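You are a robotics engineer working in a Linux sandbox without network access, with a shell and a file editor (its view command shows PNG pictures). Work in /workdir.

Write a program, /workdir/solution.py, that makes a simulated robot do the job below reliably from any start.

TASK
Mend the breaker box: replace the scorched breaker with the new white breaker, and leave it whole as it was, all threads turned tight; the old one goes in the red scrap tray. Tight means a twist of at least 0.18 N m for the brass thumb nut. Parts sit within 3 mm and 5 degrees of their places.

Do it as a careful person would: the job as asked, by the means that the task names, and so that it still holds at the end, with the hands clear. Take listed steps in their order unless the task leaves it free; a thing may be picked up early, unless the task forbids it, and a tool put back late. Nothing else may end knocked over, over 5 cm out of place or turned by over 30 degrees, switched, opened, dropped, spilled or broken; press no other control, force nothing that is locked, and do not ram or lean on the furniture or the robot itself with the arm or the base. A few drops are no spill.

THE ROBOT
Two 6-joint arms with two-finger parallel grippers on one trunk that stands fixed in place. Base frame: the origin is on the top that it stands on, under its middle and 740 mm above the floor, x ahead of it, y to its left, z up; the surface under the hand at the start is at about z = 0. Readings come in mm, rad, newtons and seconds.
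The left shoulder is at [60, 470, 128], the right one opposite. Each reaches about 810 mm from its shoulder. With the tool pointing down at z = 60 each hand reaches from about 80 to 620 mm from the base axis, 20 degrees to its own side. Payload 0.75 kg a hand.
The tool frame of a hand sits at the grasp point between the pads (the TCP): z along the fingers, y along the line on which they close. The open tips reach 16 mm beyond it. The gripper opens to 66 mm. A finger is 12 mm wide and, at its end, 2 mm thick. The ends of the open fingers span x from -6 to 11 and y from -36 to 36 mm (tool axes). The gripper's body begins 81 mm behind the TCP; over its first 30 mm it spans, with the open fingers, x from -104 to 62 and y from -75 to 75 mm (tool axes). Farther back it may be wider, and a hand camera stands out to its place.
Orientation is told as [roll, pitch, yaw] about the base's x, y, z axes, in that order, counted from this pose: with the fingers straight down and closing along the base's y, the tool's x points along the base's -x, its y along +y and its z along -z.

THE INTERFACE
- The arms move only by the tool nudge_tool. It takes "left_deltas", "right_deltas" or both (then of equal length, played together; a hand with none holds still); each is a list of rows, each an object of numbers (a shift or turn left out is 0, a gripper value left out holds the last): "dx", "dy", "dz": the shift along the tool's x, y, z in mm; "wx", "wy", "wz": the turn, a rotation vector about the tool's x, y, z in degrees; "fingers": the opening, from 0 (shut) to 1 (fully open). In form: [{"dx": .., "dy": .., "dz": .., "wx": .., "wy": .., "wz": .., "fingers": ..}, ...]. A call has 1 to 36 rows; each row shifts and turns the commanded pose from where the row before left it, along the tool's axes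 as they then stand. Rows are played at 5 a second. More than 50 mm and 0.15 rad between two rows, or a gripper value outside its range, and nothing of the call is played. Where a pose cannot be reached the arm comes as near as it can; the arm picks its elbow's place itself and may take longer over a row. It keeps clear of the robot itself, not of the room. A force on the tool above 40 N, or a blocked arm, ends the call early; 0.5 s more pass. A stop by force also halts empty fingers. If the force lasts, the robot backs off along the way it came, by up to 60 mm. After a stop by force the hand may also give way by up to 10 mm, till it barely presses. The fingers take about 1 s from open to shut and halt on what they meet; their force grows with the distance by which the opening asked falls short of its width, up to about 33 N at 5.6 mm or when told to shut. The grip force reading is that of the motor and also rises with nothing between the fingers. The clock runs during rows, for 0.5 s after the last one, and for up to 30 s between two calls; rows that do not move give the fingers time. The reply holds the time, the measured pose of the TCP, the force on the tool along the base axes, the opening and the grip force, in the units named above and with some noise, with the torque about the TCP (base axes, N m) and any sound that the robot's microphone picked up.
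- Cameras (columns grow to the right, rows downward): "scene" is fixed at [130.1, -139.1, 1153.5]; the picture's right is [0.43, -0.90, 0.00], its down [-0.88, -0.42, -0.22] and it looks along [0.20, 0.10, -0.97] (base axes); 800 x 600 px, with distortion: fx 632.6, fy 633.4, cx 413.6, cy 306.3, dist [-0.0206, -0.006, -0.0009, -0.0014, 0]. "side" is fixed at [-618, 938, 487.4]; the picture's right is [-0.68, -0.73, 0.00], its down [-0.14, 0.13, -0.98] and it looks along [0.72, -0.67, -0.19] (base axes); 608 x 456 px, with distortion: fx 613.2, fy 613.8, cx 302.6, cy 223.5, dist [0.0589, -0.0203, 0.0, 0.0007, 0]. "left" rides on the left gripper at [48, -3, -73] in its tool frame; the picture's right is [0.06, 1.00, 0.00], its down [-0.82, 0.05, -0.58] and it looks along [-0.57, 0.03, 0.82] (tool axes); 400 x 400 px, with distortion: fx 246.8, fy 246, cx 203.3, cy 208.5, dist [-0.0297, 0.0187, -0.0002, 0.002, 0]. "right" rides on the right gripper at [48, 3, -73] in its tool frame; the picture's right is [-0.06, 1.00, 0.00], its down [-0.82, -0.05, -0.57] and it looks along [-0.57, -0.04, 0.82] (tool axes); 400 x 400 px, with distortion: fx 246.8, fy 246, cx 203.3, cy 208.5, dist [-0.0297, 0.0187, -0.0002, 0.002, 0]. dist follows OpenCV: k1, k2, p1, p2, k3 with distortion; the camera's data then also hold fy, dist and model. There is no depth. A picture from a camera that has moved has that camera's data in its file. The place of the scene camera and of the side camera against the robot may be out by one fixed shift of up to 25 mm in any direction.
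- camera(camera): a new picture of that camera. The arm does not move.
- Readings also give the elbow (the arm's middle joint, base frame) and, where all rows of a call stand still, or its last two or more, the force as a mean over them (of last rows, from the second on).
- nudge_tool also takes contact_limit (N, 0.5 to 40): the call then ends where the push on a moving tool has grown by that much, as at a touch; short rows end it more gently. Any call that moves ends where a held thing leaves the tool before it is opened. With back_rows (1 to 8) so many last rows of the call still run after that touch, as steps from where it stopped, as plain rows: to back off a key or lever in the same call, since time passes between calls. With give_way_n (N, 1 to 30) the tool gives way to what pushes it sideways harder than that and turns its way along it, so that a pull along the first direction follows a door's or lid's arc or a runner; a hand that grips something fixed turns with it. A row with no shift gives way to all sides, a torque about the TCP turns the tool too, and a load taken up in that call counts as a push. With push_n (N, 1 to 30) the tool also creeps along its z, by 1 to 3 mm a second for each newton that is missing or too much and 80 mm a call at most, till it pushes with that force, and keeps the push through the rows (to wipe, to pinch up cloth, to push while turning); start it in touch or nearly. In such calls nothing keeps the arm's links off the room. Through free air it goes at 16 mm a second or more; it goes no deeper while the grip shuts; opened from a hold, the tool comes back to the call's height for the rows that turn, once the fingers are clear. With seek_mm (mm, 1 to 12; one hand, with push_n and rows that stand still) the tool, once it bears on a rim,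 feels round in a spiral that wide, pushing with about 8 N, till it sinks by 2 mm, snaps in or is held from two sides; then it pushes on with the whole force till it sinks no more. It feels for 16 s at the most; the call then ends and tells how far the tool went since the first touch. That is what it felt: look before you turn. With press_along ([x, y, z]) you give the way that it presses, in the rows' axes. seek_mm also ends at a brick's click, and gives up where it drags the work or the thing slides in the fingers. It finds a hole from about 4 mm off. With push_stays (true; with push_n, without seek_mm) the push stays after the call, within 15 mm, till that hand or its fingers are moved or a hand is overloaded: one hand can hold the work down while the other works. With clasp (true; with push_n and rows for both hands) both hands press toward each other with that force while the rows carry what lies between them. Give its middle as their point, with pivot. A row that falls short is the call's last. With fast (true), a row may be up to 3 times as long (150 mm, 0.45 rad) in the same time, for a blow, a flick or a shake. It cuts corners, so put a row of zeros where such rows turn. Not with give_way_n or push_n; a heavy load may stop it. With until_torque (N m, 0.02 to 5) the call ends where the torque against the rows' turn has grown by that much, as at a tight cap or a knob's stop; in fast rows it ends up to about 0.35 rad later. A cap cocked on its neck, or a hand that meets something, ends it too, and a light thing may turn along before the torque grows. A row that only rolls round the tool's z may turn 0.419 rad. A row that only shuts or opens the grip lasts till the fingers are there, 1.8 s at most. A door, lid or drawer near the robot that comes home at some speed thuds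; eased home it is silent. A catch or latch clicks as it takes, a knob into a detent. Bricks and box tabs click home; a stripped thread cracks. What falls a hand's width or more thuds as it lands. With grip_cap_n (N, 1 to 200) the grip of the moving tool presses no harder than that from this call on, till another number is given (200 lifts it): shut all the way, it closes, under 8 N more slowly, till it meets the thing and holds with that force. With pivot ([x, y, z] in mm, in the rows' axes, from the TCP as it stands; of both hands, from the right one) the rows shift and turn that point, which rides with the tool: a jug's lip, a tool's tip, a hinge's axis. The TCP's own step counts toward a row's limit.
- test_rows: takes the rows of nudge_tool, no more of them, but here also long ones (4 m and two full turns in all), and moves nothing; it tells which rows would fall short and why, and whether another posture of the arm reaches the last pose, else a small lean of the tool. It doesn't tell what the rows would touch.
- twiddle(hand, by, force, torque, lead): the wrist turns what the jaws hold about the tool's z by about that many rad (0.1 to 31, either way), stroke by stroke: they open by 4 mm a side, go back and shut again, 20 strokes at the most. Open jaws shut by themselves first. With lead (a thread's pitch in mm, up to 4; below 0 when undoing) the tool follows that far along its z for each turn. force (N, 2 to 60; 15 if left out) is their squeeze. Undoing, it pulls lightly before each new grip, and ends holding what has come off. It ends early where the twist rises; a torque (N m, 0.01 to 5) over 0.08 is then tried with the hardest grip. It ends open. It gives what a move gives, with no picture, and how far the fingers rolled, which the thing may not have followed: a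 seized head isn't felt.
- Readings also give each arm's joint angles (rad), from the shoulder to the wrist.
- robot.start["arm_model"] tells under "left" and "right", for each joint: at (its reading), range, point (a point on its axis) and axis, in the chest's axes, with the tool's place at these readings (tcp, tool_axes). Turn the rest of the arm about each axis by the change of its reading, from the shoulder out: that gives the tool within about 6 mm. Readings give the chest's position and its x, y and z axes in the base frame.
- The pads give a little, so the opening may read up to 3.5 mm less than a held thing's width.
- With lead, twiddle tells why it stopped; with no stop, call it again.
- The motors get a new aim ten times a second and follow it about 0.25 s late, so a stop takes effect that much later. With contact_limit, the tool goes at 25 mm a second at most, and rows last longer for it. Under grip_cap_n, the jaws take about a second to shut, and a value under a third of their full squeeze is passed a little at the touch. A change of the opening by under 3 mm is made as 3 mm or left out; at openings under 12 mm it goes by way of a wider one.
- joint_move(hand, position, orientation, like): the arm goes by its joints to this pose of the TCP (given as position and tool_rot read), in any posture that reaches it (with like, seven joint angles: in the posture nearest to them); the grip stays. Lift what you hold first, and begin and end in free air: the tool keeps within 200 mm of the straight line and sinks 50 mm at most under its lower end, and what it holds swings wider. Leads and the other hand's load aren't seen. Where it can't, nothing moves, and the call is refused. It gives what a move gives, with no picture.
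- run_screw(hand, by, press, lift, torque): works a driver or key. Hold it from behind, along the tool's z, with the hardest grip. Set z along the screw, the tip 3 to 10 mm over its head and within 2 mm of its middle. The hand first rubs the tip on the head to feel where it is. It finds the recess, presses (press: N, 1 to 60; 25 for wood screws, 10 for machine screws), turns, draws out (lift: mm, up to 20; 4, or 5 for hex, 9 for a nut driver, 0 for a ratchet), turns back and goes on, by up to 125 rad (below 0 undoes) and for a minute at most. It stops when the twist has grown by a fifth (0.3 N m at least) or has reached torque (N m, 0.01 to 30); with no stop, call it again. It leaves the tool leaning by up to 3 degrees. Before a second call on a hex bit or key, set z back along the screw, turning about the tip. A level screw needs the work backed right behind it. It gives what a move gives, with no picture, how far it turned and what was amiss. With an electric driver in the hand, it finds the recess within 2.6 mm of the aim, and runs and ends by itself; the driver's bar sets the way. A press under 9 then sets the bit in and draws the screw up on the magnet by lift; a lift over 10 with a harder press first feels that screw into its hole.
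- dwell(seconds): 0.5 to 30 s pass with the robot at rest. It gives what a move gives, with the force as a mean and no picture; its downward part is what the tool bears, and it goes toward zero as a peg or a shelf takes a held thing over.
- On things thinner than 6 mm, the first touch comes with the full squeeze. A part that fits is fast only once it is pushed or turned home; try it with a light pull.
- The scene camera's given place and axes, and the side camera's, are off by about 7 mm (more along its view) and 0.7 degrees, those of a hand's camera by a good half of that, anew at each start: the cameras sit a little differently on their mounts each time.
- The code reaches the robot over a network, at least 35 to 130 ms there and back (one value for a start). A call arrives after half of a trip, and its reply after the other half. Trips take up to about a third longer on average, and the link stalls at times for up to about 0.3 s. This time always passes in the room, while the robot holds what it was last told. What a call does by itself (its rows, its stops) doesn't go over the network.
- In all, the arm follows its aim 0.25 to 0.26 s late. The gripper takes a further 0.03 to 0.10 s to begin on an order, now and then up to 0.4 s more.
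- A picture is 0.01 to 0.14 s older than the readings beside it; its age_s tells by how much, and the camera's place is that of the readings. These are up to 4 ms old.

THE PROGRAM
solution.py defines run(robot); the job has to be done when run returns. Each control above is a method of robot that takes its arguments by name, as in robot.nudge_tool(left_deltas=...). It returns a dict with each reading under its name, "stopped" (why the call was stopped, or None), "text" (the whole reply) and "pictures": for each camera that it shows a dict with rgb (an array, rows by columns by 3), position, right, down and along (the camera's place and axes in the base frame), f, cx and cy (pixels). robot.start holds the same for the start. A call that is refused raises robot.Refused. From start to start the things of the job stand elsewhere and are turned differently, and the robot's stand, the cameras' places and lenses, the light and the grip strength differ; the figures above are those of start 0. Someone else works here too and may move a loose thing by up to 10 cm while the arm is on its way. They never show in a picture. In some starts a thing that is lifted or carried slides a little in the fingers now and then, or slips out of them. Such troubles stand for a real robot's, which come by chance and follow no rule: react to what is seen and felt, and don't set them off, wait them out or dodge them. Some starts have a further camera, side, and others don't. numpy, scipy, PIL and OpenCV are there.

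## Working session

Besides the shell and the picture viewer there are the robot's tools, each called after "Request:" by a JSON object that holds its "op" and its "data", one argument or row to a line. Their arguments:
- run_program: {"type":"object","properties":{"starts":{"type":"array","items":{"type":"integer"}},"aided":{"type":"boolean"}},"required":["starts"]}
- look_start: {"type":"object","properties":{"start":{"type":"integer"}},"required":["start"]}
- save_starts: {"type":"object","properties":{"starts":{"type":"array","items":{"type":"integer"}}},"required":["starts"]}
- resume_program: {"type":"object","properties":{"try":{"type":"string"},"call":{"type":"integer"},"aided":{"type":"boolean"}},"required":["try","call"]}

Start 0 reads:
time_s: 0.0
left_position: [396.9, 469.1, 271.5]
left_tool_rot: [0.0, 0.012, 0.0]
left_contact_force: [0.2, -0.4, -0.7]
left_wrist_torque: [0.02, -0.01, 0.01]
left_grip_width: 66.0
left_grip_force: 0.1
left_joint angles: [0.002, -0.058, 0.0, 1.494, 0.0, 1.717, 0.002]
left_elbow: [101.8, 470.2, 430.8]
right_position: [410.3, -405.0, 277.4]
right_tool_rot: [-0.003, 0.012, 0.002]
right_contact_force: [0.9, 0.3, -0.7]
right_wrist_torque: [0.0, 0.05, -0.02]
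right_grip_width: 66.0
right_grip_force: 0.0
right_joint angles: [0.185, 0.012, 0.0, 1.391, -0.002, 1.752, 0.183]
right_elbow: [122.0, -458.0, 427.0]
chest position: [0.1, 0.0, 128.0]
chest axes: [[1.0, 0.0, 0.0], [0.0, 1.0, 0.0], [0.0, 0.0, 1.0]]
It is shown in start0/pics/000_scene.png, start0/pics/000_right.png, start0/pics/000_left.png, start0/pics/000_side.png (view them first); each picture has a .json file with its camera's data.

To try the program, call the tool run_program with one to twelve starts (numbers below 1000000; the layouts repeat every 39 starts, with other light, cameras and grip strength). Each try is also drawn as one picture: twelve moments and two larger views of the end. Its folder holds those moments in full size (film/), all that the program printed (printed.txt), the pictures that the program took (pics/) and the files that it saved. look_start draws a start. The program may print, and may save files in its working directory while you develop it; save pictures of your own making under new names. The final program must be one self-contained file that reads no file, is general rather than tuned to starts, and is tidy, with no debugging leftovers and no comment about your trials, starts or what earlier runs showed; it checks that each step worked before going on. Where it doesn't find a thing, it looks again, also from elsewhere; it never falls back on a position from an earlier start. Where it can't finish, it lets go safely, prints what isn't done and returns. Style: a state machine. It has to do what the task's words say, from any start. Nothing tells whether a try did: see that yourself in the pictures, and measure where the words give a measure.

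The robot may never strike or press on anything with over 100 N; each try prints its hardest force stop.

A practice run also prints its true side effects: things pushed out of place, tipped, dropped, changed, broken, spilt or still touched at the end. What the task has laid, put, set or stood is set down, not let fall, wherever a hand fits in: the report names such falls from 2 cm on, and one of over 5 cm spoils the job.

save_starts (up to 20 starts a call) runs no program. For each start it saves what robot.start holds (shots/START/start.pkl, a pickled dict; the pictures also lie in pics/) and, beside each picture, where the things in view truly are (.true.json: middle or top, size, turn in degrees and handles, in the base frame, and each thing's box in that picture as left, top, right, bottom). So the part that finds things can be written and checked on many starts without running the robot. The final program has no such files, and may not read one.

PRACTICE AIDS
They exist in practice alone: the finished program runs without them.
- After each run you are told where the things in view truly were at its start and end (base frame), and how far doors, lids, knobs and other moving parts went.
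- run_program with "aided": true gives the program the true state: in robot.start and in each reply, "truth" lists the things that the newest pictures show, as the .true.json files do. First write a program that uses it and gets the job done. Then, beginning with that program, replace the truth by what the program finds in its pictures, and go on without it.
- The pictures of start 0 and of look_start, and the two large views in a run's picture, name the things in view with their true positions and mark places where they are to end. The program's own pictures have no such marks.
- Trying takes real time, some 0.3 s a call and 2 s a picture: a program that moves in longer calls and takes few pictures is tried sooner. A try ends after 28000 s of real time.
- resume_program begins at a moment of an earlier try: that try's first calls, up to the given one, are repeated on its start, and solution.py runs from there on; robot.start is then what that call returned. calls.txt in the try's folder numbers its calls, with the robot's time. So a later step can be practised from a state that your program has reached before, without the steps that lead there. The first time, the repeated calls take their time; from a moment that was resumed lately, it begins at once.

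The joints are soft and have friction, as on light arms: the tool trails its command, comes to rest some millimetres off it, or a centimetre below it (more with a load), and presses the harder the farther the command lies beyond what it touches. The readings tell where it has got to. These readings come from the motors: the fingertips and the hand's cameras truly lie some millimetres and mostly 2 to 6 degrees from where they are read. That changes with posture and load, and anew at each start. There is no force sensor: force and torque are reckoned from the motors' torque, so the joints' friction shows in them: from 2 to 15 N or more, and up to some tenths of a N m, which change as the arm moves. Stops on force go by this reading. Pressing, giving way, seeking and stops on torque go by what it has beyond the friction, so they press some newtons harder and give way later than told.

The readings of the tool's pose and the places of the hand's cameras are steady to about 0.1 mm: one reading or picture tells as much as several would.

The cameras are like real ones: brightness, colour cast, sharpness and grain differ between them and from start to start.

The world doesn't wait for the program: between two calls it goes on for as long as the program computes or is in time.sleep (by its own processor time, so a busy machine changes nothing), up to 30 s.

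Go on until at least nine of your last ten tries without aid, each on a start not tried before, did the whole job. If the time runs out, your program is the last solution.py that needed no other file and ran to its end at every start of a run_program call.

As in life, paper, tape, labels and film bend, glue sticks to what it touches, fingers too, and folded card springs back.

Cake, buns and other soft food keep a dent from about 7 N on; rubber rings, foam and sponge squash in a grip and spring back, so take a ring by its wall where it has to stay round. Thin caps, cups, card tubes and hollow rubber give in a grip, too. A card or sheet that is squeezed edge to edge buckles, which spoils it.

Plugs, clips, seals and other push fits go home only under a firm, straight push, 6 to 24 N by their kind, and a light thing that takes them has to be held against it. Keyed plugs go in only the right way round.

```bash
cd /workdir; ls -laR . | head -60; cat start0/pics/*.json; python3 -c "import sys, numpy, scipy, cv2; print(sys.version, numpy.__version__, scipy.__version__, cv2.__version__)"; nproc; free -g
```

```text
.:
total 16
drwxr-xr-x  4 agent agent 4096 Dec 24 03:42 .
drwxr-xr-x 22 root  root  4096 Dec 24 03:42 ..
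drwxr-xr-x  2 agent agent 4096 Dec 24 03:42 pics
drwxr-xr-x  3 agent agent 4096 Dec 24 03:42 start0

./pics:
total 8
drwxr-xr-x 2 agent agent 4096 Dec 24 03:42 .
drwxr-xr-x 4 agent agent 4096 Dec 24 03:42 ..

./start0:
total 12
drwxr-xr-x 3 agent agent 4096 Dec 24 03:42 .
drwxr-xr-x 4 agent agent 4096 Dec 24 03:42 ..
drwxr-xr-x 2 agent agent 4096 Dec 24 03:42 pics

./start0/pics:
total 1472
drwxr-xr-x 2 agent agent   4096 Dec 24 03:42 .
drwxr-xr-x 3 agent agent   4096 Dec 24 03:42 ..
-rw-r--r-- 1 agent agent    272 Jan  1  1970 000_left.json
-rw-r--r-- 1 agent agent 210499 Jan  1  1970 000_left.png
-rw-r--r-- 1 agent agent    273 Jan  1  1970 000_right.json
-rw-r--r-- 1 agent agent 203893 Jan  1  1970 000_right.png
-rw-r--r-- 1 agent agent    277 Jan  1  1970 000_scene.json
-rw-r--r-- 1 agent agent 696066 Jan  1  1970 000_scene.png
-rw-r--r-- 1 agent agent    272 Jan  1  1970 000_side.json
-rw-r--r-- 1 agent agent 366122 Jan  1  1970 000_side.png
{"position": [349.6, 466.0, 344.2], "right": [-0.0588, 0.9982, 0.0005], "down": [0.8231, 0.0482, 0.5658], "along": [0.5648, 0.0337, -0.8245], "f": 246.8, "cx": 203.3, "cy": 208.5, "fy": 246.0, "dist": [-0.0297, 0.0187, -0.0002, 0.002, 0], "model": "radial", "age_s": 0.03}{"position": [362.3, -402.0, 350.8], "right": [0.059, 0.9983, -0.0058], "down": [0.8238, -0.0455, 0.5651], "along": [0.5637, -0.038, -0.825], "f": 246.8, "cx": 203.3, "cy": 208.5, "fy": 246.0, "dist": [-0.0297, 0.0187, -0.0002, 0.002, 0], "model": "radial", "age_s": 0.028}{"position": [130.1, -139.1, 1153.5], "right": [0.4284, -0.9036, 0.0], "down": [-0.8809, -0.4176, -0.2228], "along": [0.2013, 0.0955, -0.9749], "f": 632.6, "cx": 413.6, "cy": 306.3, "fy": 633.4, "dist": [-0.0206, -0.006, -0.0009, -0.0014, 0], "model": "radial", "age_s": 0.063}{"position": [-618.0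, 938.0, 487.4], "right": [-0.6805, -0.7327, 0.0], "down": [-0.1424, 0.1322, -0.9809], "along": [0.7188, -0.6675, -0.1943], "f": 613.2, "cx": 302.6, "cy": 223.5, "fy": 613.8, "dist": [0.0589, -0.0203, 0.0, 0.0007, 0], "model": "radial", "age_s": 0.115}3.13.15 (main, Aug  5 2026, 12:25:43) [GCC 15.3.0] 2.3.5 1.16.1 4.12.0
2
               total        used        free      shared  buff/cache   available
Mem:               3           0           3           0           0           3
Swap:              0           0           0
```

View /workdir/start0/pics/000_scene.png

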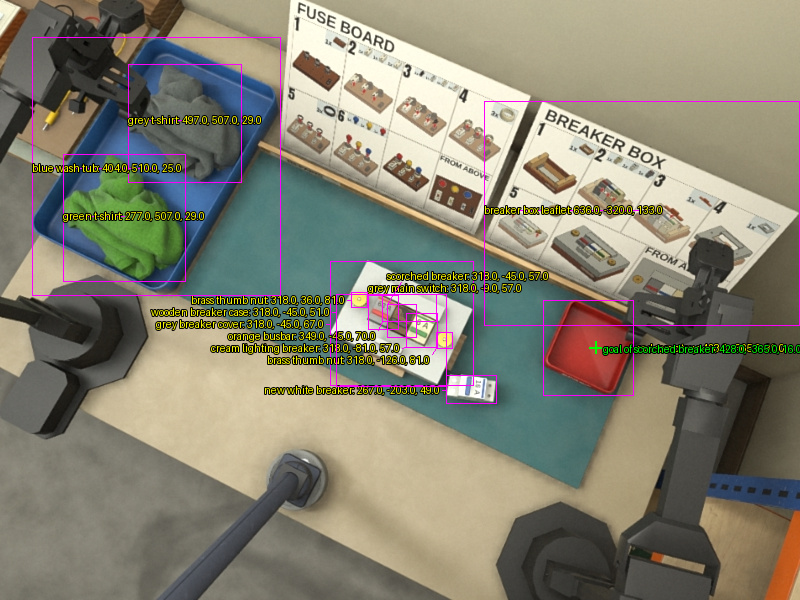

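View /workdir/start0/pics/000_right.png

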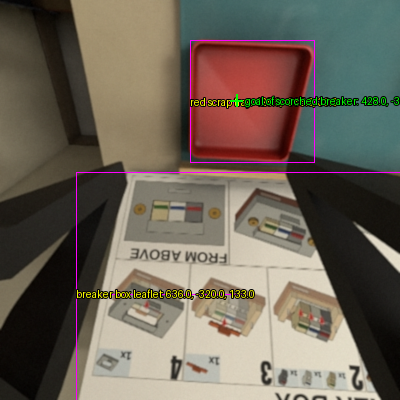

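View /workdir/start0/pics/000_left.png

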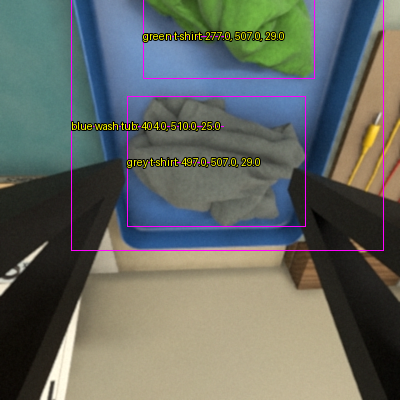

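View /workdir/start0/pics/000_side.png

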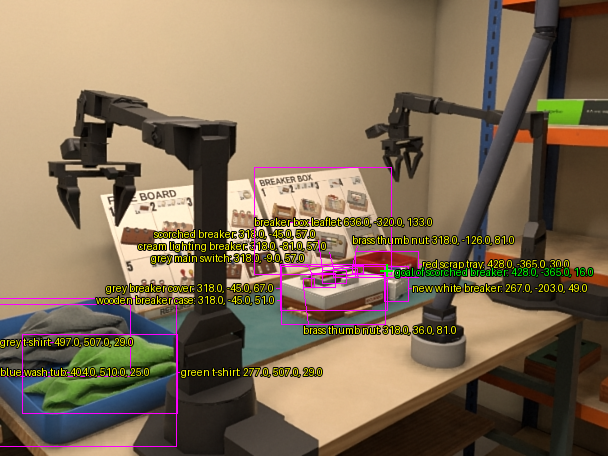

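Request:
{"op": "save_starts", "data": {
  "starts": [0,1,2,3,4,5,6,7,8,9,10,11,12,13,14,15,16,17,18,19]
}}

```text
shots/0: start.pkl, pics/000_scene.true.json, pics/000_right.true.json, pics/000_left.true.json, pics/000_side.true.json
shots/1: start.pkl, pics/000_scene.true.json, pics/000_right.true.json, pics/000_left.true.json, pics/000_side.true.json
shots/2: start.pkl, pics/000_scene.true.json, pics/000_right.true.json, pics/000_left.true.json, pics/000_side.true.json
shots/3: start.pkl, pics/000_scene.true.json, pics/000_right.true.json, pics/000_left.true.json, pics/000_side.true.json
shots/4: start.pkl, pics/000_scene.true.json, pics/000_right.true.json, pics/000_left.true.json, pics/000_side.true.json
shots/5: start.pkl, pics/000_scene.true.json, pics/000_right.true.json, pics/000_left.true.json, pics/000_side.true.json
shots/6: start.pkl, pics/000_scene.true.json, pics/000_right.true.json, pics/000_left.true.json, pics/000_side.true.json
shots/7: start.pkl, pics/000_scene.true.json, pics/000_right.true.json, pics/000_left.true.json, pics/000_side.true.json
shots/8: start.pkl, pics/000_scene.true.json, pics/000_right.true.json, pics/000_left.true.json, pics/000_side.true.json
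shots/9: start.pkl, pics/000_scene.true.json, pics/000_right.true.json, pics/000_left.true.json, pics/000_side.true.json
shots/10: start.pkl, pics/000_scene.true.json, pics/000_right.true.json, pics/000_left.true.json, pics/000_side.true.json
shots/11: start.pkl, pics/000_scene.true.json, pics/000_right.true.json, pics/000_left.true.json, pics/000_side.true.json
shots/12: start.pkl, pics/000_scene.true.json, pics/000_right.true.json, pics/000_left.true.json, pics/000_side.true.json
shots/13: start.pkl, pics/000_scene.true.json, pics/000_right.true.json, pics/000_left.true.json, pics/000_side.true.json
shots/14: start.pkl, pics/000_scene.true.json, pics/000_right.true.json, pics/000_left.true.json, pics/000_side.true.json
shots/15: start.pkl, pics/000_scene.true.json, pics/000_right.true.json, pics/000_left.true.json, pics/000_side.true.json
shots/16: start.pkl, pics/000_scene.true.json, pics/000_right.true.json, pics/000_left.true.json, pics/000_side.true.json
shots/17: start.pkl, pics/000_scene.true.json, pics/000_right.true.json, pics/000_left.true.json, pics/000_side.true.json
shots/18: start.pkl, pics/000_scene.true.json, pics/000_right.true.json, pics/000_left.true.json, pics/000_side.true.json
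shots/19: start.pkl, pics/000_scene.true.json, pics/000_right.true.json, pics/000_left.true.json, pics/000_side.true.json
```

Request:
{"op": "save_starts", "data": {
  "starts": [20,21,22,23,24,25,26,27,28,29,30,31,32,33,34,35,36,37,38,39]
}}

```text
shots/20: start.pkl, pics/000_scene.true.json, pics/000_right.true.json, pics/000_left.true.json, pics/000_side.true.json
shots/21: start.pkl, pics/000_scene.true.json, pics/000_right.true.json, pics/000_left.true.json, pics/000_side.true.json
shots/22: start.pkl, pics/000_scene.true.json, pics/000_right.true.json, pics/000_left.true.json, pics/000_side.true.json
shots/23: start.pkl, pics/000_scene.true.json, pics/000_right.true.json, pics/000_left.true.json, pics/000_side.true.json
shots/24: start.pkl, pics/000_scene.true.json, pics/000_right.true.json, pics/000_left.true.json, pics/000_side.true.json
shots/25: start.pkl, pics/000_scene.true.json, pics/000_right.true.json, pics/000_left.true.json, pics/000_side.true.json
shots/26: start.pkl, pics/000_scene.true.json, pics/000_right.true.json, pics/000_left.true.json, pics/000_side.true.json
shots/27: start.pkl, pics/000_scene.true.json, pics/000_right.true.json, pics/000_left.true.json, pics/000_side.true.json
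shots/28: start.pkl, pics/000_scene.true.json, pics/000_right.true.json, pics/000_left.true.json, pics/000_side.true.json
shots/29: start.pkl, pics/000_scene.true.json, pics/000_right.true.json, pics/000_left.true.json, pics/000_side.true.json
shots/30: start.pkl, pics/000_scene.true.json, pics/000_right.true.json, pics/000_left.true.json, pics/000_side.true.json
shots/31: start.pkl, pics/000_scene.true.json, pics/000_right.true.json, pics/000_left.true.json, pics/000_side.true.json
shots/32: start.pkl, pics/000_scene.true.json, pics/000_right.true.json, pics/000_left.true.json, pics/000_side.true.json
shots/33: start.pkl, pics/000_scene.true.json, pics/000_right.true.json, pics/000_left.true.json, pics/000_side.true.json
shots/34: start.pkl, pics/000_scene.true.json, pics/000_right.true.json, pics/000_left.true.json, pics/000_side.true.json
shots/35: start.pkl, pics/000_scene.true.json, pics/000_right.true.json, pics/000_left.true.json, pics/000_side.true.json
shots/36: start.pkl, pics/000_scene.true.json, pics/000_right.true.json, pics/000_left.true.json, pics/000_side.true.json
shots/37: start.pkl, pics/000_scene.true.json, pics/000_right.true.json, pics/000_left.true.json, pics/000_side.true.json
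shots/38: start.pkl, pics/000_scene.true.json, pics/000_right.true.json, pics/000_left.true.json, pics/000_side.true.json
shots/39: start.pkl, pics/000_scene.true.json, pics/000_right.true.json, pics/000_left.true.json, pics/000_side.true.json
```

```bash
cd /workdir; ls shots/0 shots/0/pics; cat shots/0/pics/000_scene.true.json; echo; python3 -c "
import pickle
d=pickle.load(open('shots/0/start.pkl','rb'))
for k,v in d.items():
    if k=='pictures':
        for c,p in v.items(): print(c,{a:(b if a!='rgb' else b.shape) for a,b in p.items()})
    else: print(k,':',v)
"
```

```text
shots/0:
pics
start.pkl

shots/0/pics:
000_left.json
000_left.png
000_left.true.json
000_right.json
000_right.png
000_right.true.json
000_scene.json
000_scene.png
000_scene.true.json
000_side.json
000_side.png
000_side.true.json
{"time_s": 0.0, "things": [{"name": "grey breaker cover", "centre": [318.0, -45.0, 67.0], "size": [204.0, 144.0, 48.0], "yaw": -90.0, "tilt": 0, "foot_top_z": [43.0, 91.0], "box": [330, 261, 473, 385]}, {"name": "grey main switch", "centre": [318.0, -9.0, 57.0], "size": [35.0, 80.0, 73.0], "yaw": -90.0, "tilt": 0, "foot_top_z": [20.0, 93.0], "box": [368, 295, 398, 329]}, {"name": "new white breaker", "centre": [267.0, -203.0, 49.0], "size": [35.0, 80.0, 73.0], "yaw": -163.0, "tilt": 0, "foot_top_z": [12.0, 85.0], "box": [446, 375, 496, 403]}, {"name": "cream lighting breaker", "centre": [318.0, -81.0, 57.0], "size": [35.0, 80.0, 73.0], "yaw": -90.0, "tilt": 0, "foot_top_z": [20.0, 93.0], "box": [406, 313, 437, 347]}, {"name": "orange busbar", "centre": [349.0, -45.0, 70.0], "size": [106.0, 13.0, 28.0], "yaw": -90.0, "tilt": 0, "foot_top_z": [56.0, 84.0], "box": [382, 294, 436, 321]}, {"name": "brass thumb nut", "centre": [318.0, 36.0, 81.0], "size": [26.0, 25.0, 16.0],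 "yaw": -90.0, "tilt": 0, "foot_top_z": [73.0, 89.0], "box": [351, 292, 367, 307]}, {"name": "brass thumb nut", "centre": [318.0, -126.0, 81.0], "size": [26.0, 25.0, 16.0], "yaw": -90.0, "tilt": 0, "foot_top_z": [73.0, 89.0], "box": [436, 332, 452, 348]}, {"name": "scorched breaker", "centre": [318.0, -45.0, 57.0], "size": [35.0, 80.0, 73.0], "yaw": -90.0, "tilt": 0, "foot_top_z": [20.0, 93.0], "box": [387, 304, 416, 337]}, {"name": "red scrap tray inside", "top": [428.0, -365.0, 16.0], "size": [120.0, 120.0], "yaw": -90.0}, {"name": "red scrap tray", "centre": [428.0, -365.0, 30.0], "size": [130.0, 130.0, 35.0], "yaw": -90.0, "tilt": 0, "foot_top_z": [12.0, 47.0], "box": [543, 300, 633, 395]}, {"name": "grey t-shirt", "centre": [497.0, 507.0, 29.0], "corners": [[407.0, 427.0, 16.0], [508.0, 396.0, 20.0], [602.0, 613.0, 8.0], [474.0, 632.0, 21.0]], "top_z": 88.0, "own_corners": [[411.0, 506.0, 6.0], [495.0, 474.0, 18.0], [474.0, 606.0, 5.0], [481.0, 433.0, 5.0]], "lies_open": 0.19, "neck": [563.0, 594.0, 7.0], "box": [128, 64, 241, 182]}, {"name": "blue wash tub", "centre": [404.0, 510.0, 25.0], "size": [290.0, 450.0, 50.0], "yaw": -90.0, "tilt": 0, "foot_top_z": [0.0, 50.0], "box": [32, 37, 280, 295]}, {"name": "green t-shirt", "centre": [277.0, 507.0, 29.0], "corners": [[187.0, 427.0, 16.0], [288.0, 396.0, 20.0], [382.0, 613.0, 8.0], [254.0, 631.0, 21.0]], "top_z": 88.0, "own_corners": [[191.0, 506.0, 6.0], [275.0, 474.0, 18.0], [254.0, 606.0, 5.0], [261.0, 433.0, 5.0]], "lies_open": 0.19, "neck": [343.0, 594.0, 7.0], "box": [63, 154, 185, 281]}, {"name": "breaker box leaflet", "centre": [636.0, -320.0, 133.0], "size": [420.0, 193.0, 265.0], "yaw": -90.0, "tilt": 0, "foot_top_z": [0.0, 265.0], "box": [484, 101, 799, 325]}, {"name": "wooden breaker case", "centre": [318.0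, -45.0, 51.0], "size": [200.0, 140.0, 78.0], "yaw": -90.0, "tilt": 0, "foot_top_z": [12.0, 90.0], "box": [336, 294, 446, 386]}]}
stopped : None
text : time_s: 0.0
left_position: [396.9, 469.1, 271.5]
left_tool_rot: [0.0, 0.012, 0.0]
left_contact_force: [0.2, -0.4, -0.7]
left_wrist_torque: [0.02, -0.01, 0.01]
left_grip_width: 66.0
left_grip_force: 0.1
left_joint angles: [0.002, -0.058, 0.0, 1.494, 0.0, 1.717, 0.002]
left_elbow: [101.8, 470.2, 430.8]
right_position: [410.3, -405.0, 277.4]
right_tool_rot: [-0.003, 0.012, 0.002]
right_contact_force: [0.9, 0.3, -0.7]
right_wrist_torque: [0.0, 0.05, -0.02]
right_grip_width: 66.0
right_grip_force: 0.0
right_joint angles: [0.185, 0.012, 0.0, 1.391, -0.002, 1.752, 0.183]
right_elbow: [122.0, -458.0, 427.0]
chest position: [0.1, 0.0, 128.0]
chest axes: [[1.0, 0.0, 0.0], [0.0, 1.0, 0.0], [0.0, 0.0, 1.0]]
time_s : 0.0
left_position : [396.9, 469.1, 271.5]
left_tool_rot : [0.0, 0.012, 0.0]
left_contact_force : [0.2, -0.4, -0.7]
left_wrist_torque : [0.02, -0.01, 0.01]
left_grip_width : 66.0
left_grip_force : 0.1
left_joint angles : [0.002, -0.058, 0.0, 1.494, 0.0, 1.717, 0.002]
left_elbow : [101.8, 470.2, 430.8]
right_position : [410.3, -405.0, 277.4]
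right_tool_rot : [-0.003, 0.012, 0.002]
right_contact_force : [0.9, 0.3, -0.7]
right_wrist_torque : [0.0, 0.05, -0.02]
right_grip_width : 66.0
right_grip_force : 0.0
right_joint angles : [0.185, 0.012, 0.0, 1.391, -0.002, 1.752, 0.183]
right_elbow : [122.0, -458.0, 427.0]
chest position : [0.1, 0.0, 128.0]
chest axes : [[1.0, 0.0, 0.0], [0.0, 1.0, 0.0], [0.0, 0.0, 1.0]]
scene {'position': array([ 130.1, -139.1, 1153.5]), 'right': array([ 0.4284, -0.9036,  0.    ]), 'down': array([-0.8809, -0.4176, -0.2228]), 'along': array([ 0.2013,  0.0955, -0.9749]), 'f': 632.6, 'cx': 413.6, 'cy': 306.3, 'fy': 633.4, 'dist': array([-0.0206, -0.006 , -0.0009, -0.0014,  0.    ]), 'model': 'radial', 'age_s': 0.063, 'rgb': (600, 800, 3)}
right {'position': array([ 362.3, -402. ,  350.8]), 'right': array([ 0.059 ,  0.9983, -0.0058]), 'down': array([ 0.8238, -0.0455,  0.5651]), 'along': array([ 0.5637, -0.038 , -0.825 ]), 'f': 246.8, 'cx': 203.3, 'cy': 208.5, 'fy': 246.0, 'dist': array([-0.0297,  0.0187, -0.0002,  0.002 ,  0.    ]), 'model': 'radial', 'age_s': 0.028, 'rgb': (400, 400, 3)}
left {'position': array([349.6, 466. , 344.2]), 'right': array([-5.880e-02,  9.982e-01,  5.000e-04]), 'down': array([0.8231, 0.0482, 0.5658]), 'along': array([ 0.5648,  0.0337, -0.8245]), 'f': 246.8, 'cx': 203.3, 'cy': 208.5, 'fy': 246.0, 'dist': array([-0.0297,  0.0187, -0.0002,  0.002 ,  0.    ]), 'model': 'radial', 'age_s': 0.03, 'rgb': (400, 400, 3)}
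side {'position': array([-618. ,  938. ,  487.4]), 'right': array([-0.6805, -0.7327,  0.    ]), 'down': array([-0.1424,  0.1322, -0.9809]), 'along': array([ 0.7188, -0.6675, -0.1943]), 'f': 613.2, 'cx': 302.6, 'cy': 223.5, 'fy': 613.8, 'dist': array([ 0.0589, -0.0203,  0.    ,  0.0007,  0.    ]), 'model': 'radial', 'age_s': 0.115, 'rgb': (456, 608, 3)}
arm_model : {'left': {'at': [0.00244, -0.05794, 0.0, 1.49435, -0.0007, 1.71793, 0.00105], 'range': [[-3.05433, 3.05433], [-1.81514, 1.22173], [0.0, 0.0], [0.03491, 3.10669], [-3.05433, 3.05433], [-1.8326, 2.19911], [-3.05433, 3.05433]], 'point': [[60.0, 470.0, -48.0], [60.0, 470.0, 0.0], [60.0, 470.0, 0.0], [102.1, 469.9, 303.0], [300.3, 469.4, 329.8], [399.4, 469.1, 343.2], [398.0, 469.2, 238.4]], 'axis': [[0.0, 0.0, -1.0], [0.0025, 1.0, 0.0], [0.0, 0.0, 0.0], [0.0025, 1.0, 0.0], [-0.991, 0.0025, -0.134], [0.0024, 1.0, 0.0006], [0.0127, -0.0007, 0.9999]], 'slides': [False, False, False, False, False, False, False], 'tcp': [396.9, 469.3, 143.5], 'tool_axes': [[-0.9999, 0.0007, 0.0119], [0.0007, 1.0, 0.0007], [-0.0119, 0.0007, -0.9999]]}, 'right': {'at': [0.18483, 0.01222, 0.0, 1.39173, -0.00157, 1.75196, 0.18274], 'range': [[-3.05433, 3.05433], [-1.81514, 1.22173], [0.0, 0.0], [0.03491, 3.10669], [-3.05433, 3.05433], [-1.8326, 2.19911], [-3.05433, 3.05433]], 'point': [[60.0, -470.0, -48.0], [60.0, -470.0, 0.0], [60.0, -470.0, 0.0], [122.2, -458.4, 299.3], [316.0, -422.1, 332.5], [412.9, -404.0, 349.1], [411.5, -404.5, 244.4]], 'axis': [[0.0, 0.0, 1.0], [-0.1838, 0.983, 0.0], [0.0, 0.0, 0.0], [-0.1838, 0.983, 0.0], [0.9693, 0.1812, 0.1661], [-0.1835, 0.983, -0.0016], [-0.0139, -0.0042, -0.9999]], 'slides': [False, False, False, False, False, False, False], 'tcp': [410.3, -404.9, 149.4], 'tool_axes': [[-0.9999, -0.001, 0.0131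], [-0.0011, 1.0, -0.0042], [-0.0131, -0.0042, -0.9999]]}}
```

```bash
cd /workdir; mkdir -p tmp; python3 -c "
import json,pickle
for s in range(40):
    t=json.load(open(f'shots/{s}/pics/000_scene.true.json'))['things']
    d=pickle.load(open(f'shots/{s}/start.pkl','rb'))
    o=[]
    for n in ['wooden breaker case','scorched breaker','new white breaker','red scrap tray']:
        for x in t:
            if x['name']==n: o.append('%s %s %s'%(n.split()[0],[int(v) for v in x['centre']],int(x['yaw'])))
    print(s,' | '.join(o), list(d['pictures'].keys())[3:])
names={}
for s in range(40):
    t=json.load(open(f'shots/{s}/pics/000_scene.true.json'))['things']
    print(s,[x['name'] for x in t if not any(k in x['name'] for k in ['scrap','brass'])])
"
python3 -c "
import cv2,numpy as np
for k in range(4):
    ims=[cv2.resize(cv2.imread(f'/workdir/shots/{s}/pics/000_scene.png'),(533,400),interpolation=cv2.INTER_AREA) for s in range(k*9,k*9+9)]
    cv2.imwrite(f'/workdir/tmp/m{k}.png',np.vstack([np.hstack(ims[i*3:i*3+3]) for i in range(3)]))
"
```

```text
0 wooden [318, -45, 51] -90 | scorched [318, -45, 57] -90 | new [267, -203, 49] -163 | red [428, -365, 30] -90 ['side']
1 wooden [318, -45, 51] -90 | scorched [318, -45, 57] -90 | new [458, -241, 49] -109 | red [428, -365, 30] -90 ['side']
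2 wooden [318, -45, 51] -90 | scorched [318, -45, 57] -90 | new [360, -208, 49] -170 | red [428, -365, 30] -90 ['side']
3 wooden [318, -45, 51] -90 | scorched [318, -45, 57] -90 | new [464, -202, 49] 151 | red [322, -268, 30] -113 ['side']
4 wooden [318, -45, 51] -90 | scorched [318, -45, 57] -90 | new [445, -151, 49] -147 | red [422, -323, 30] -99 ['side']
5 wooden [318, -45, 51] -90 | scorched [318, -45, 57] -90 | new [460, -156, 49] -52 | red [428, -365, 30] -90 ['side']
6 wooden [318, -45, 51] -90 | scorched [318, -45, 57] -90 | new [444, -205, 49] -5 | red [428, -365, 30] -90 ['side']
7 wooden [318, -45, 51] -90 | scorched [318, -45, 57] -90 | new [434, -209, 49] 69 | red [428, -365, 30] -90 ['side']
8 wooden [318, -45, 51] -90 | scorched [318, -45, 57] -90 | new [374, -250, 49] -71 | red [428, -365, 30] -90 ['side']
9 wooden [318, -45, 51] -90 | scorched [318, -45, 57] -90 | new [343, -245, 49] 81 | red [428, -365, 30] -90 ['side']
10 wooden [318, -45, 51] -90 | scorched [318, -45, 57] -90 | new [460, -138, 49] -18 | red [428, -365, 30] -90 ['side']
11 wooden [318, -45, 51] -90 | scorched [318, -45, 57] -90 | new [371, -235, 49] 12 | red [428, -365, 30] -90 ['side']
12 wooden [318, -45, 51] -90 | scorched [318, -45, 57] -90 | new [464, -173, 49] -26 | red [428, -365, 30] -90 ['side']
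13 wooden [318, -45, 51] -90 | scorched [318, -45, 57] -90 | new [412, -223, 49] 71 | red [428, -365, 30] -90 ['side']
14 wooden [318, -45, 51] -90 | scorched [318, -45, 57] -90 | new [460, -132, 49] -127 | red [428, -365, 30] -90 ['side']
15 wooden [318, -45, 51] -90 | scorched [318, -45, 57] -90 | new [456, -203, 49] -26 | red [428, -365, 30] -90 ['side']
16 wooden [318, -45, 51] -90 | scorched [318, -45, 57] -90 | new [450, -129, 49] 129 | red [428, -365, 30] -90 ['side']
17 wooden [318, -45, 51] -90 | scorched [318, -45, 57] -90 | new [465, -121, 49] -110 | red [374, -293, 30] -10 ['side']
18 wooden [318, -45, 51] -90 | scorched [318, -45, 57] -90 | new [446, -188, 49] 108 | red [428, -365, 30] -90 ['side']
19 wooden [318, -45, 51] -90 | scorched [318, -45, 57] -90 | new [294, -241, 49] 152 | red [428, -365, 30] -90 ['side']
20 wooden [318, -45, 51] -90 | scorched [318, -45, 57] -90 | new [241, -190, 49] -71 | red [428, -365, 30] -90 ['side']
21 wooden [318, -45, 51] -90 | scorched [318, -45, 57] -90 | new [467, -87, 49] 113 | red [428, -365, 30] -90 ['side']
22 wooden [318, -45, 51] -90 | scorched [318, -45, 57] -90 | new [302, -210, 49] -51 | red [428, -365, 30] -90 ['side']
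23 wooden [318, -45, 51] -90 | scorched [318, -45, 57] -90 | new [293, -206, 49] -32 | red [428, -365, 30] -90 ['side']
24 wooden [318, -45, 51] -90 | scorched [318, -45, 57] -90 | new [472, -223, 49] 13 | red [428, -365, 30] -90 ['side']
25 wooden [318, -45, 51] -90 | scorched [318, -45, 57] -90 | new [328, -218, 49] -102 | red [428, -365, 30] -90 ['side']
26 wooden [318, -45, 51] -90 | scorched [318, -45, 57] -90 | new [443, -34, 49] 1 | red [371, -294, 30] -79 ['side']
27 wooden [318, -45, 51] -90 | scorched [318, -45, 57] -90 | new [267, -205, 49] 115 | red [422, -263, 30] -166 ['side']
28 wooden [318, -45, 51] -90 | scorched [318, -45, 57] -90 | new [277, -220, 49] 159 | red [428, -365, 30] -90 ['side']
29 wooden [318, -45, 51] -90 | scorched [318, -45, 57] -90 | new [454, -68, 49] 65 | red [309, -251, 30] -17 ['side']
30 wooden [318, -45, 51] -90 | scorched [318, -45, 57] -90 | new [443, -154, 49] 24 | red [428, -365, 30] -90 ['side']
31 wooden [318, -45, 51] -90 | scorched [318, -45, 57] -90 | new [384, -231, 49] -35 | red [428, -365, 30] -90 ['side']
32 wooden [318, -45, 51] -90 | scorched [318, -45, 57] -90 | new [428, -126, 49] -167 | red [428, -365, 30] -90 ['side']
33 wooden [318, -95, 51] -90 | scorched [318, -95, 57] -90 | new [266, -237, 49] 84 | red [397, -308, 30] -168 ['side']
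34 wooden [318, -45, 51] -90 | scorched [318, -45, 57] -90 | new [407, -213, 49] 37 | red [428, -365, 30] -90 ['side']
35 wooden [318, -45, 51] -90 | scorched [318, -45, 57] -90 | new [460, -67, 49] 37 | red [324, -267, 30] -27 ['side']
36 scorched [318, -45, 57] -90 | new [290, -239, 49] 145 | red [428, -365, 30] -90 ['side']
37 wooden [318, -45, 51] -90 | scorched [318, -45, 57] -90 | new [355, -226, 49] -177 | red [428, -365, 30] -90 ['side']
38 wooden [318, -45, 51] -90 | scorched [318, -45, 57] -90 | new [476, -200, 49] 28 | red [428, -365, 30] -90 ['side']
39 wooden [318, -45, 51] -90 | scorched [318, -45, 57] -90 | new [267, -203, 49] -163 | red [428, -365, 30] -90 ['side']
0 ['grey breaker cover', 'grey main switch', 'new white breaker', 'cream lighting breaker', 'orange busbar', 'scorched breaker', 'grey t-shirt', 'blue wash tub', 'green t-shirt', 'breaker box leaflet', 'wooden breaker case']
1 ['grey breaker cover', 'grey main switch', 'new white breaker', 'cream lighting breaker', 'orange busbar', 'scorched breaker', 'wooden breaker case', 'teal kit board', 'breaker box leaflet', 'fuse board leaflet']
2 ['grey breaker cover', 'grey main switch', 'new white breaker', 'cream lighting breaker', 'orange busbar', 'scorched breaker', 'wooden breaker case', 'teal kit board', 'fuse board leaflet', 'breaker box leaflet']
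3 ['grey breaker cover', 'grey main switch', 'new white breaker', 'cream lighting breaker', 'orange busbar', 'scorched breaker', 'wooden breaker case', 'teal kit board', 'breaker box leaflet', 'fuse board leaflet']
4 ['grey breaker cover', 'grey main switch', 'new white breaker', 'cream lighting breaker', 'orange busbar', 'scorched breaker', 'wooden breaker case', 'teal kit board', 'breaker box leaflet', 'fuse board leaflet']
5 ['grey breaker cover', 'grey main switch', 'new white breaker', 'cream lighting breaker', 'orange busbar', 'scorched breaker', 'wooden breaker case', 'teal kit board', 'breaker box leaflet', 'fuse board leaflet']
6 ['grey breaker cover', 'grey main switch', 'new white breaker', 'cream lighting breaker', 'orange busbar', 'scorched breaker', 'grey t-shirt', 'blue wash tub', 'green t-shirt', 'wooden breaker case', 'teal kit board', 'breaker box leaflet']
7 ['grey breaker cover', 'grey main switch', 'new white breaker', 'cream lighting breaker', 'orange busbar', 'scorched breaker', 'green t-shirt', 'blue wash tub', 'wooden breaker case', 'grey t-shirt', 'teal kit board', 'breaker box leaflet']
8 ['grey breaker cover', 'grey main switch', 'new white breaker', 'cream lighting breaker', 'orange busbar', 'scorched breaker', 'wooden breaker case', 'teal kit board', 'breaker box leaflet', 'fuse board leaflet']
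9 ['grey breaker cover', 'grey main switch', 'new white breaker', 'cream lighting breaker', 'orange busbar', 'scorched breaker', 'blue wash tub', 'grey t-shirt', 'green t-shirt', 'wooden breaker case', 'breaker box leaflet', 'teal kit board']
10 ['grey breaker cover', 'grey main switch', 'new white breaker', 'cream lighting breaker', 'orange busbar', 'scorched breaker', 'grey t-shirt', 'blue wash tub', 'green t-shirt', 'wooden breaker case', 'teal kit board', 'breaker box leaflet']
11 ['grey breaker cover', 'grey main switch', 'new white breaker', 'cream lighting breaker', 'orange busbar', 'scorched breaker', 'grey t-shirt', 'blue wash tub', 'green t-shirt', 'breaker box leaflet', 'wooden breaker case', 'teal kit board']
12 ['grey breaker cover', 'grey main switch', 'new white breaker', 'cream lighting breaker', 'orange busbar', 'scorched breaker', 'wooden breaker case', 'teal kit board', 'fuse board leaflet', 'breaker box leaflet']
13 ['grey breaker cover', 'grey main switch', 'new white breaker', 'cream lighting breaker', 'orange busbar', 'scorched breaker', 'wooden breaker case', 'teal kit board', 'breaker box leaflet', 'fuse board leaflet']
14 ['grey breaker cover', 'grey main switch', 'new white breaker', 'cream lighting breaker', 'orange busbar', 'scorched breaker', 'wooden breaker case', 'teal kit board', 'fuse board leaflet', 'breaker box leaflet']
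15 ['grey breaker cover', 'grey main switch', 'new white breaker', 'cream lighting breaker', 'orange busbar', 'scorched breaker', 'wooden breaker case', 'teal kit board', 'breaker box leaflet', 'fuse board leaflet']
16 ['grey breaker cover', 'grey main switch', 'new white breaker', 'cream lighting breaker', 'orange busbar', 'scorched breaker', 'wooden breaker case', 'teal kit board', 'breaker box leaflet', 'fuse board leaflet']
17 ['grey breaker cover', 'grey main switch', 'new white breaker', 'cream lighting breaker', 'orange busbar', 'scorched breaker', 'wooden breaker case', 'teal kit board', 'breaker box leaflet', 'fuse board leaflet']
18 ['grey breaker cover', 'grey main switch', 'new white breaker', 'cream lighting breaker', 'orange busbar', 'scorched breaker', 'wooden breaker case', 'teal kit board', 'fuse board leaflet', 'breaker box leaflet']
19 ['grey breaker cover', 'grey main switch', 'new white breaker', 'cream lighting breaker', 'orange busbar', 'scorched breaker', 'grey t-shirt', 'blue wash tub', 'green t-shirt', 'wooden breaker case', 'teal kit board', 'breaker box leaflet']
20 ['grey breaker cover', 'grey main switch', 'new white breaker', 'cream lighting breaker', 'orange busbar', 'scorched breaker', 'wooden breaker case', 'teal kit board', 'breaker box leaflet', 'fuse board leaflet']
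21 ['grey breaker cover', 'grey main switch', 'new white breaker', 'cream lighting breaker', 'orange busbar', 'scorched breaker', 'wooden breaker case', 'teal kit board', 'breaker box leaflet', 'fuse board leaflet']
22 ['grey breaker cover', 'grey main switch', 'new white breaker', 'cream lighting breaker', 'orange busbar', 'scorched breaker', 'wooden breaker case', 'teal kit board', 'breaker box leaflet', 'fuse board leaflet']
23 ['grey breaker cover', 'grey main switch', 'new white breaker', 'cream lighting breaker', 'orange busbar', 'scorched breaker', 'wooden breaker case', 'teal kit board', 'fuse board leaflet', 'breaker box leaflet']
24 ['grey breaker cover', 'grey main switch', 'new white breaker', 'cream lighting breaker', 'orange busbar', 'scorched breaker', 'wooden breaker case', 'teal kit board', 'fuse board leaflet', 'breaker box leaflet']
25 ['grey breaker cover', 'grey main switch', 'new white breaker', 'cream lighting breaker', 'orange busbar', 'scorched breaker', 'wooden breaker case', 'teal kit board', 'breaker box leaflet', 'fuse board leaflet']
26 ['grey breaker cover', 'grey main switch', 'new white breaker', 'cream lighting breaker', 'orange busbar', 'scorched breaker', 'wooden breaker case', 'teal kit board', 'fuse board leaflet', 'breaker box leaflet']
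27 ['grey breaker cover', 'grey main switch', 'new white breaker', 'cream lighting breaker', 'orange busbar', 'scorched breaker', 'blue wash tub', 'grey t-shirt', 'green t-shirt', 'wooden breaker case', 'teal kit board', 'breaker box leaflet']
28 ['grey breaker cover', 'grey main switch', 'new white breaker', 'cream lighting breaker', 'orange busbar', 'scorched breaker', 'grey t-shirt', 'blue wash tub', 'green t-shirt', 'wooden breaker case', 'teal kit board', 'breaker box leaflet']
29 ['grey breaker cover', 'grey main switch', 'new white breaker', 'cream lighting breaker', 'orange busbar', 'scorched breaker', 'wooden breaker case', 'teal kit board', 'breaker box leaflet', 'fuse board leaflet']
30 ['grey breaker cover', 'grey main switch', 'new white breaker', 'cream lighting breaker', 'orange busbar', 'scorched breaker', 'wooden breaker case', 'teal kit board', 'breaker box leaflet', 'fuse board leaflet']
31 ['grey breaker cover', 'grey main switch', 'new white breaker', 'cream lighting breaker', 'orange busbar', 'scorched breaker', 'wooden breaker case', 'teal kit board', 'breaker box leaflet', 'fuse board leaflet']
32 ['grey breaker cover', 'grey main switch', 'new white breaker', 'cream lighting breaker', 'orange busbar', 'scorched breaker', 'wooden breaker case', 'teal kit board', 'breaker box leaflet', 'fuse board leaflet']
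33 ['grey breaker cover', 'grey main switch', 'new white breaker', 'cream lighting breaker', 'orange busbar', 'scorched breaker', 'blue wash tub', 'grey t-shirt', 'green t-shirt', 'wooden breaker case', 'teal kit board']
34 ['grey breaker cover', 'grey main switch', 'new white breaker', 'cream lighting breaker', 'orange busbar', 'scorched breaker', 'wooden breaker case', 'teal kit board', 'breaker box leaflet', 'fuse board leaflet']
35 ['grey breaker cover', 'grey main switch', 'new white breaker', 'cream lighting breaker', 'orange busbar', 'scorched breaker', 'wooden breaker case', 'teal kit board', 'breaker box leaflet', 'fuse board leaflet']
36 ['grey breaker cover', 'grey main switch', 'new white breaker', 'cream lighting breaker', 'orange busbar', 'scorched breaker', 'grey t-shirt', 'blue wash tub', 'green t-shirt', 'breaker box leaflet']
37 ['grey breaker cover', 'grey main switch', 'new white breaker', 'cream lighting breaker', 'orange busbar', 'scorched breaker', 'wooden breaker case', 'teal kit board', 'breaker box leaflet', 'fuse board leaflet']
38 ['grey breaker cover', 'grey main switch', 'new white breaker', 'cream lighting breaker', 'orange busbar', 'scorched breaker', 'wooden breaker case', 'teal kit board', 'breaker box leaflet', 'fuse board leaflet']
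39 ['grey breaker cover', 'grey main switch', 'new white breaker', 'cream lighting breaker', 'orange busbar', 'scorched breaker', 'wooden breaker case', 'teal kit board', 'fuse board leaflet', 'breaker box leaflet']
```

View /workdir/tmp/m0.png

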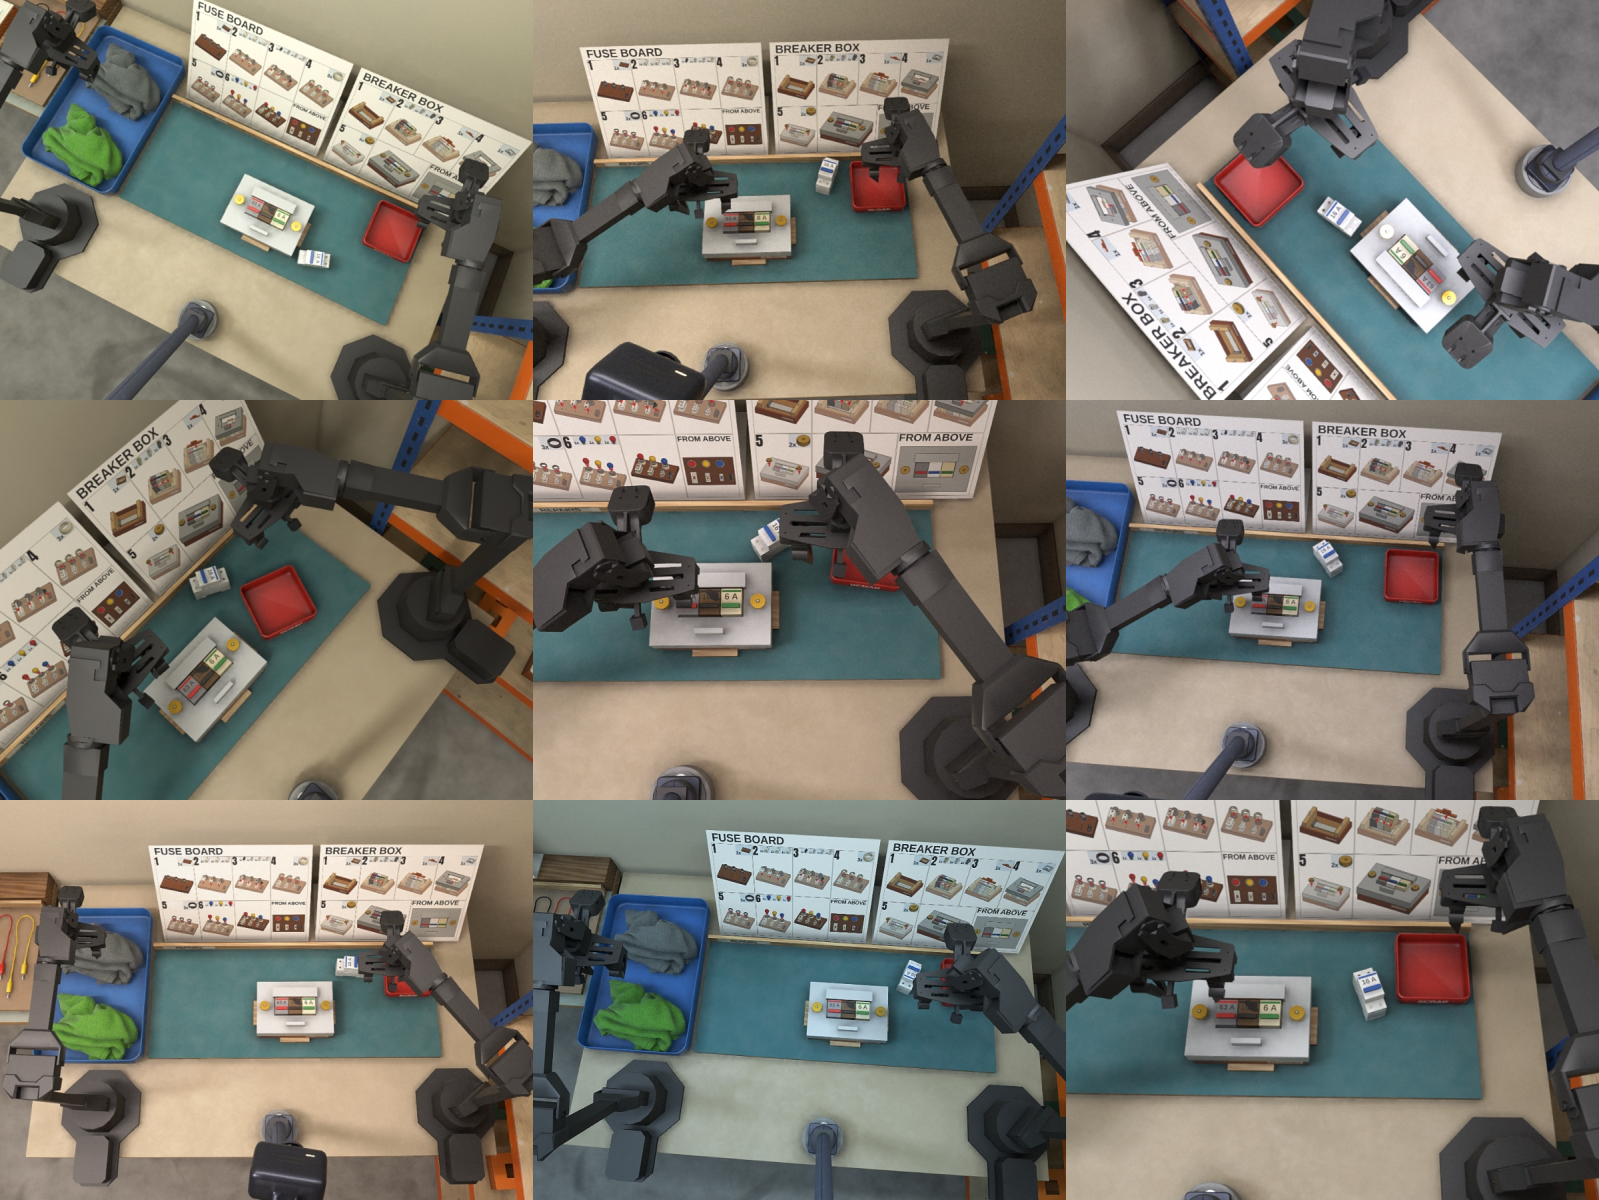

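```bash
cd /workdir; python3 -c "
import cv2,numpy as np,json
for s in [1,2]:
    t=json.load(open(f'shots/{s}/pics/000_scene.true.json'))['things']
    for x in t:
        if 'leaflet' in x['name'] or 'kit' in x['name']: print(s,x)
im=cv2.imread('shots/0/pics/000_scene.png')
cv2.imwrite('tmp/a.png',cv2.resize(im[240:420,310:520],None,fx=5,fy=5,interpolation=cv2.INTER_CUBIC))
"
```

```text
1 {'name': 'teal kit board', 'centre': [358.0, -45.0, 19.0], 'size': [800.0, 330.0, 38.0], 'yaw': -90.0, 'tilt': 0, 'foot_top_z': [0.0, 38.0], 'box': [69, 229, 578, 433]}
1 {'name': 'breaker box leaflet', 'centre': [636.0, -320.0, 133.0], 'size': [420.0, 193.0, 265.0], 'yaw': -90.0, 'tilt': 0, 'foot_top_z': [0.0, 265.0], 'box': [355, 57, 626, 232]}
1 {'name': 'fuse board leaflet', 'centre': [636.0, 120.0, 133.0], 'size': [420.0, 193.0, 265.0], 'yaw': -90.0, 'tilt': 0, 'foot_top_z': [0.0, 265.0], 'box': [69, 64, 354, 239]}
2 {'name': 'teal kit board', 'centre': [358.0, -45.0, 19.0], 'size': [800.0, 330.0, 38.0], 'yaw': -90.0, 'tilt': 0, 'foot_top_z': [0.0, 38.0], 'box': [196, 171, 805, 621]}
2 {'name': 'fuse board leaflet', 'centre': [636.0, 120.0, 133.0], 'size': [420.0, 193.0, 265.0], 'yaw': -90.0, 'tilt': 0, 'foot_top_z': [0.0, 265.0], 'box': [245, 489, 491, 621]}
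2 {'name': 'breaker box leaflet', 'centre': [636.0, -320.0, 133.0], 'size': [420.0, 193.0, 265.0], 'yaw': -90.0, 'tilt': 0, 'foot_top_z': [0.0, 265.0], 'box': [-5, 244, 361, 618]}
```

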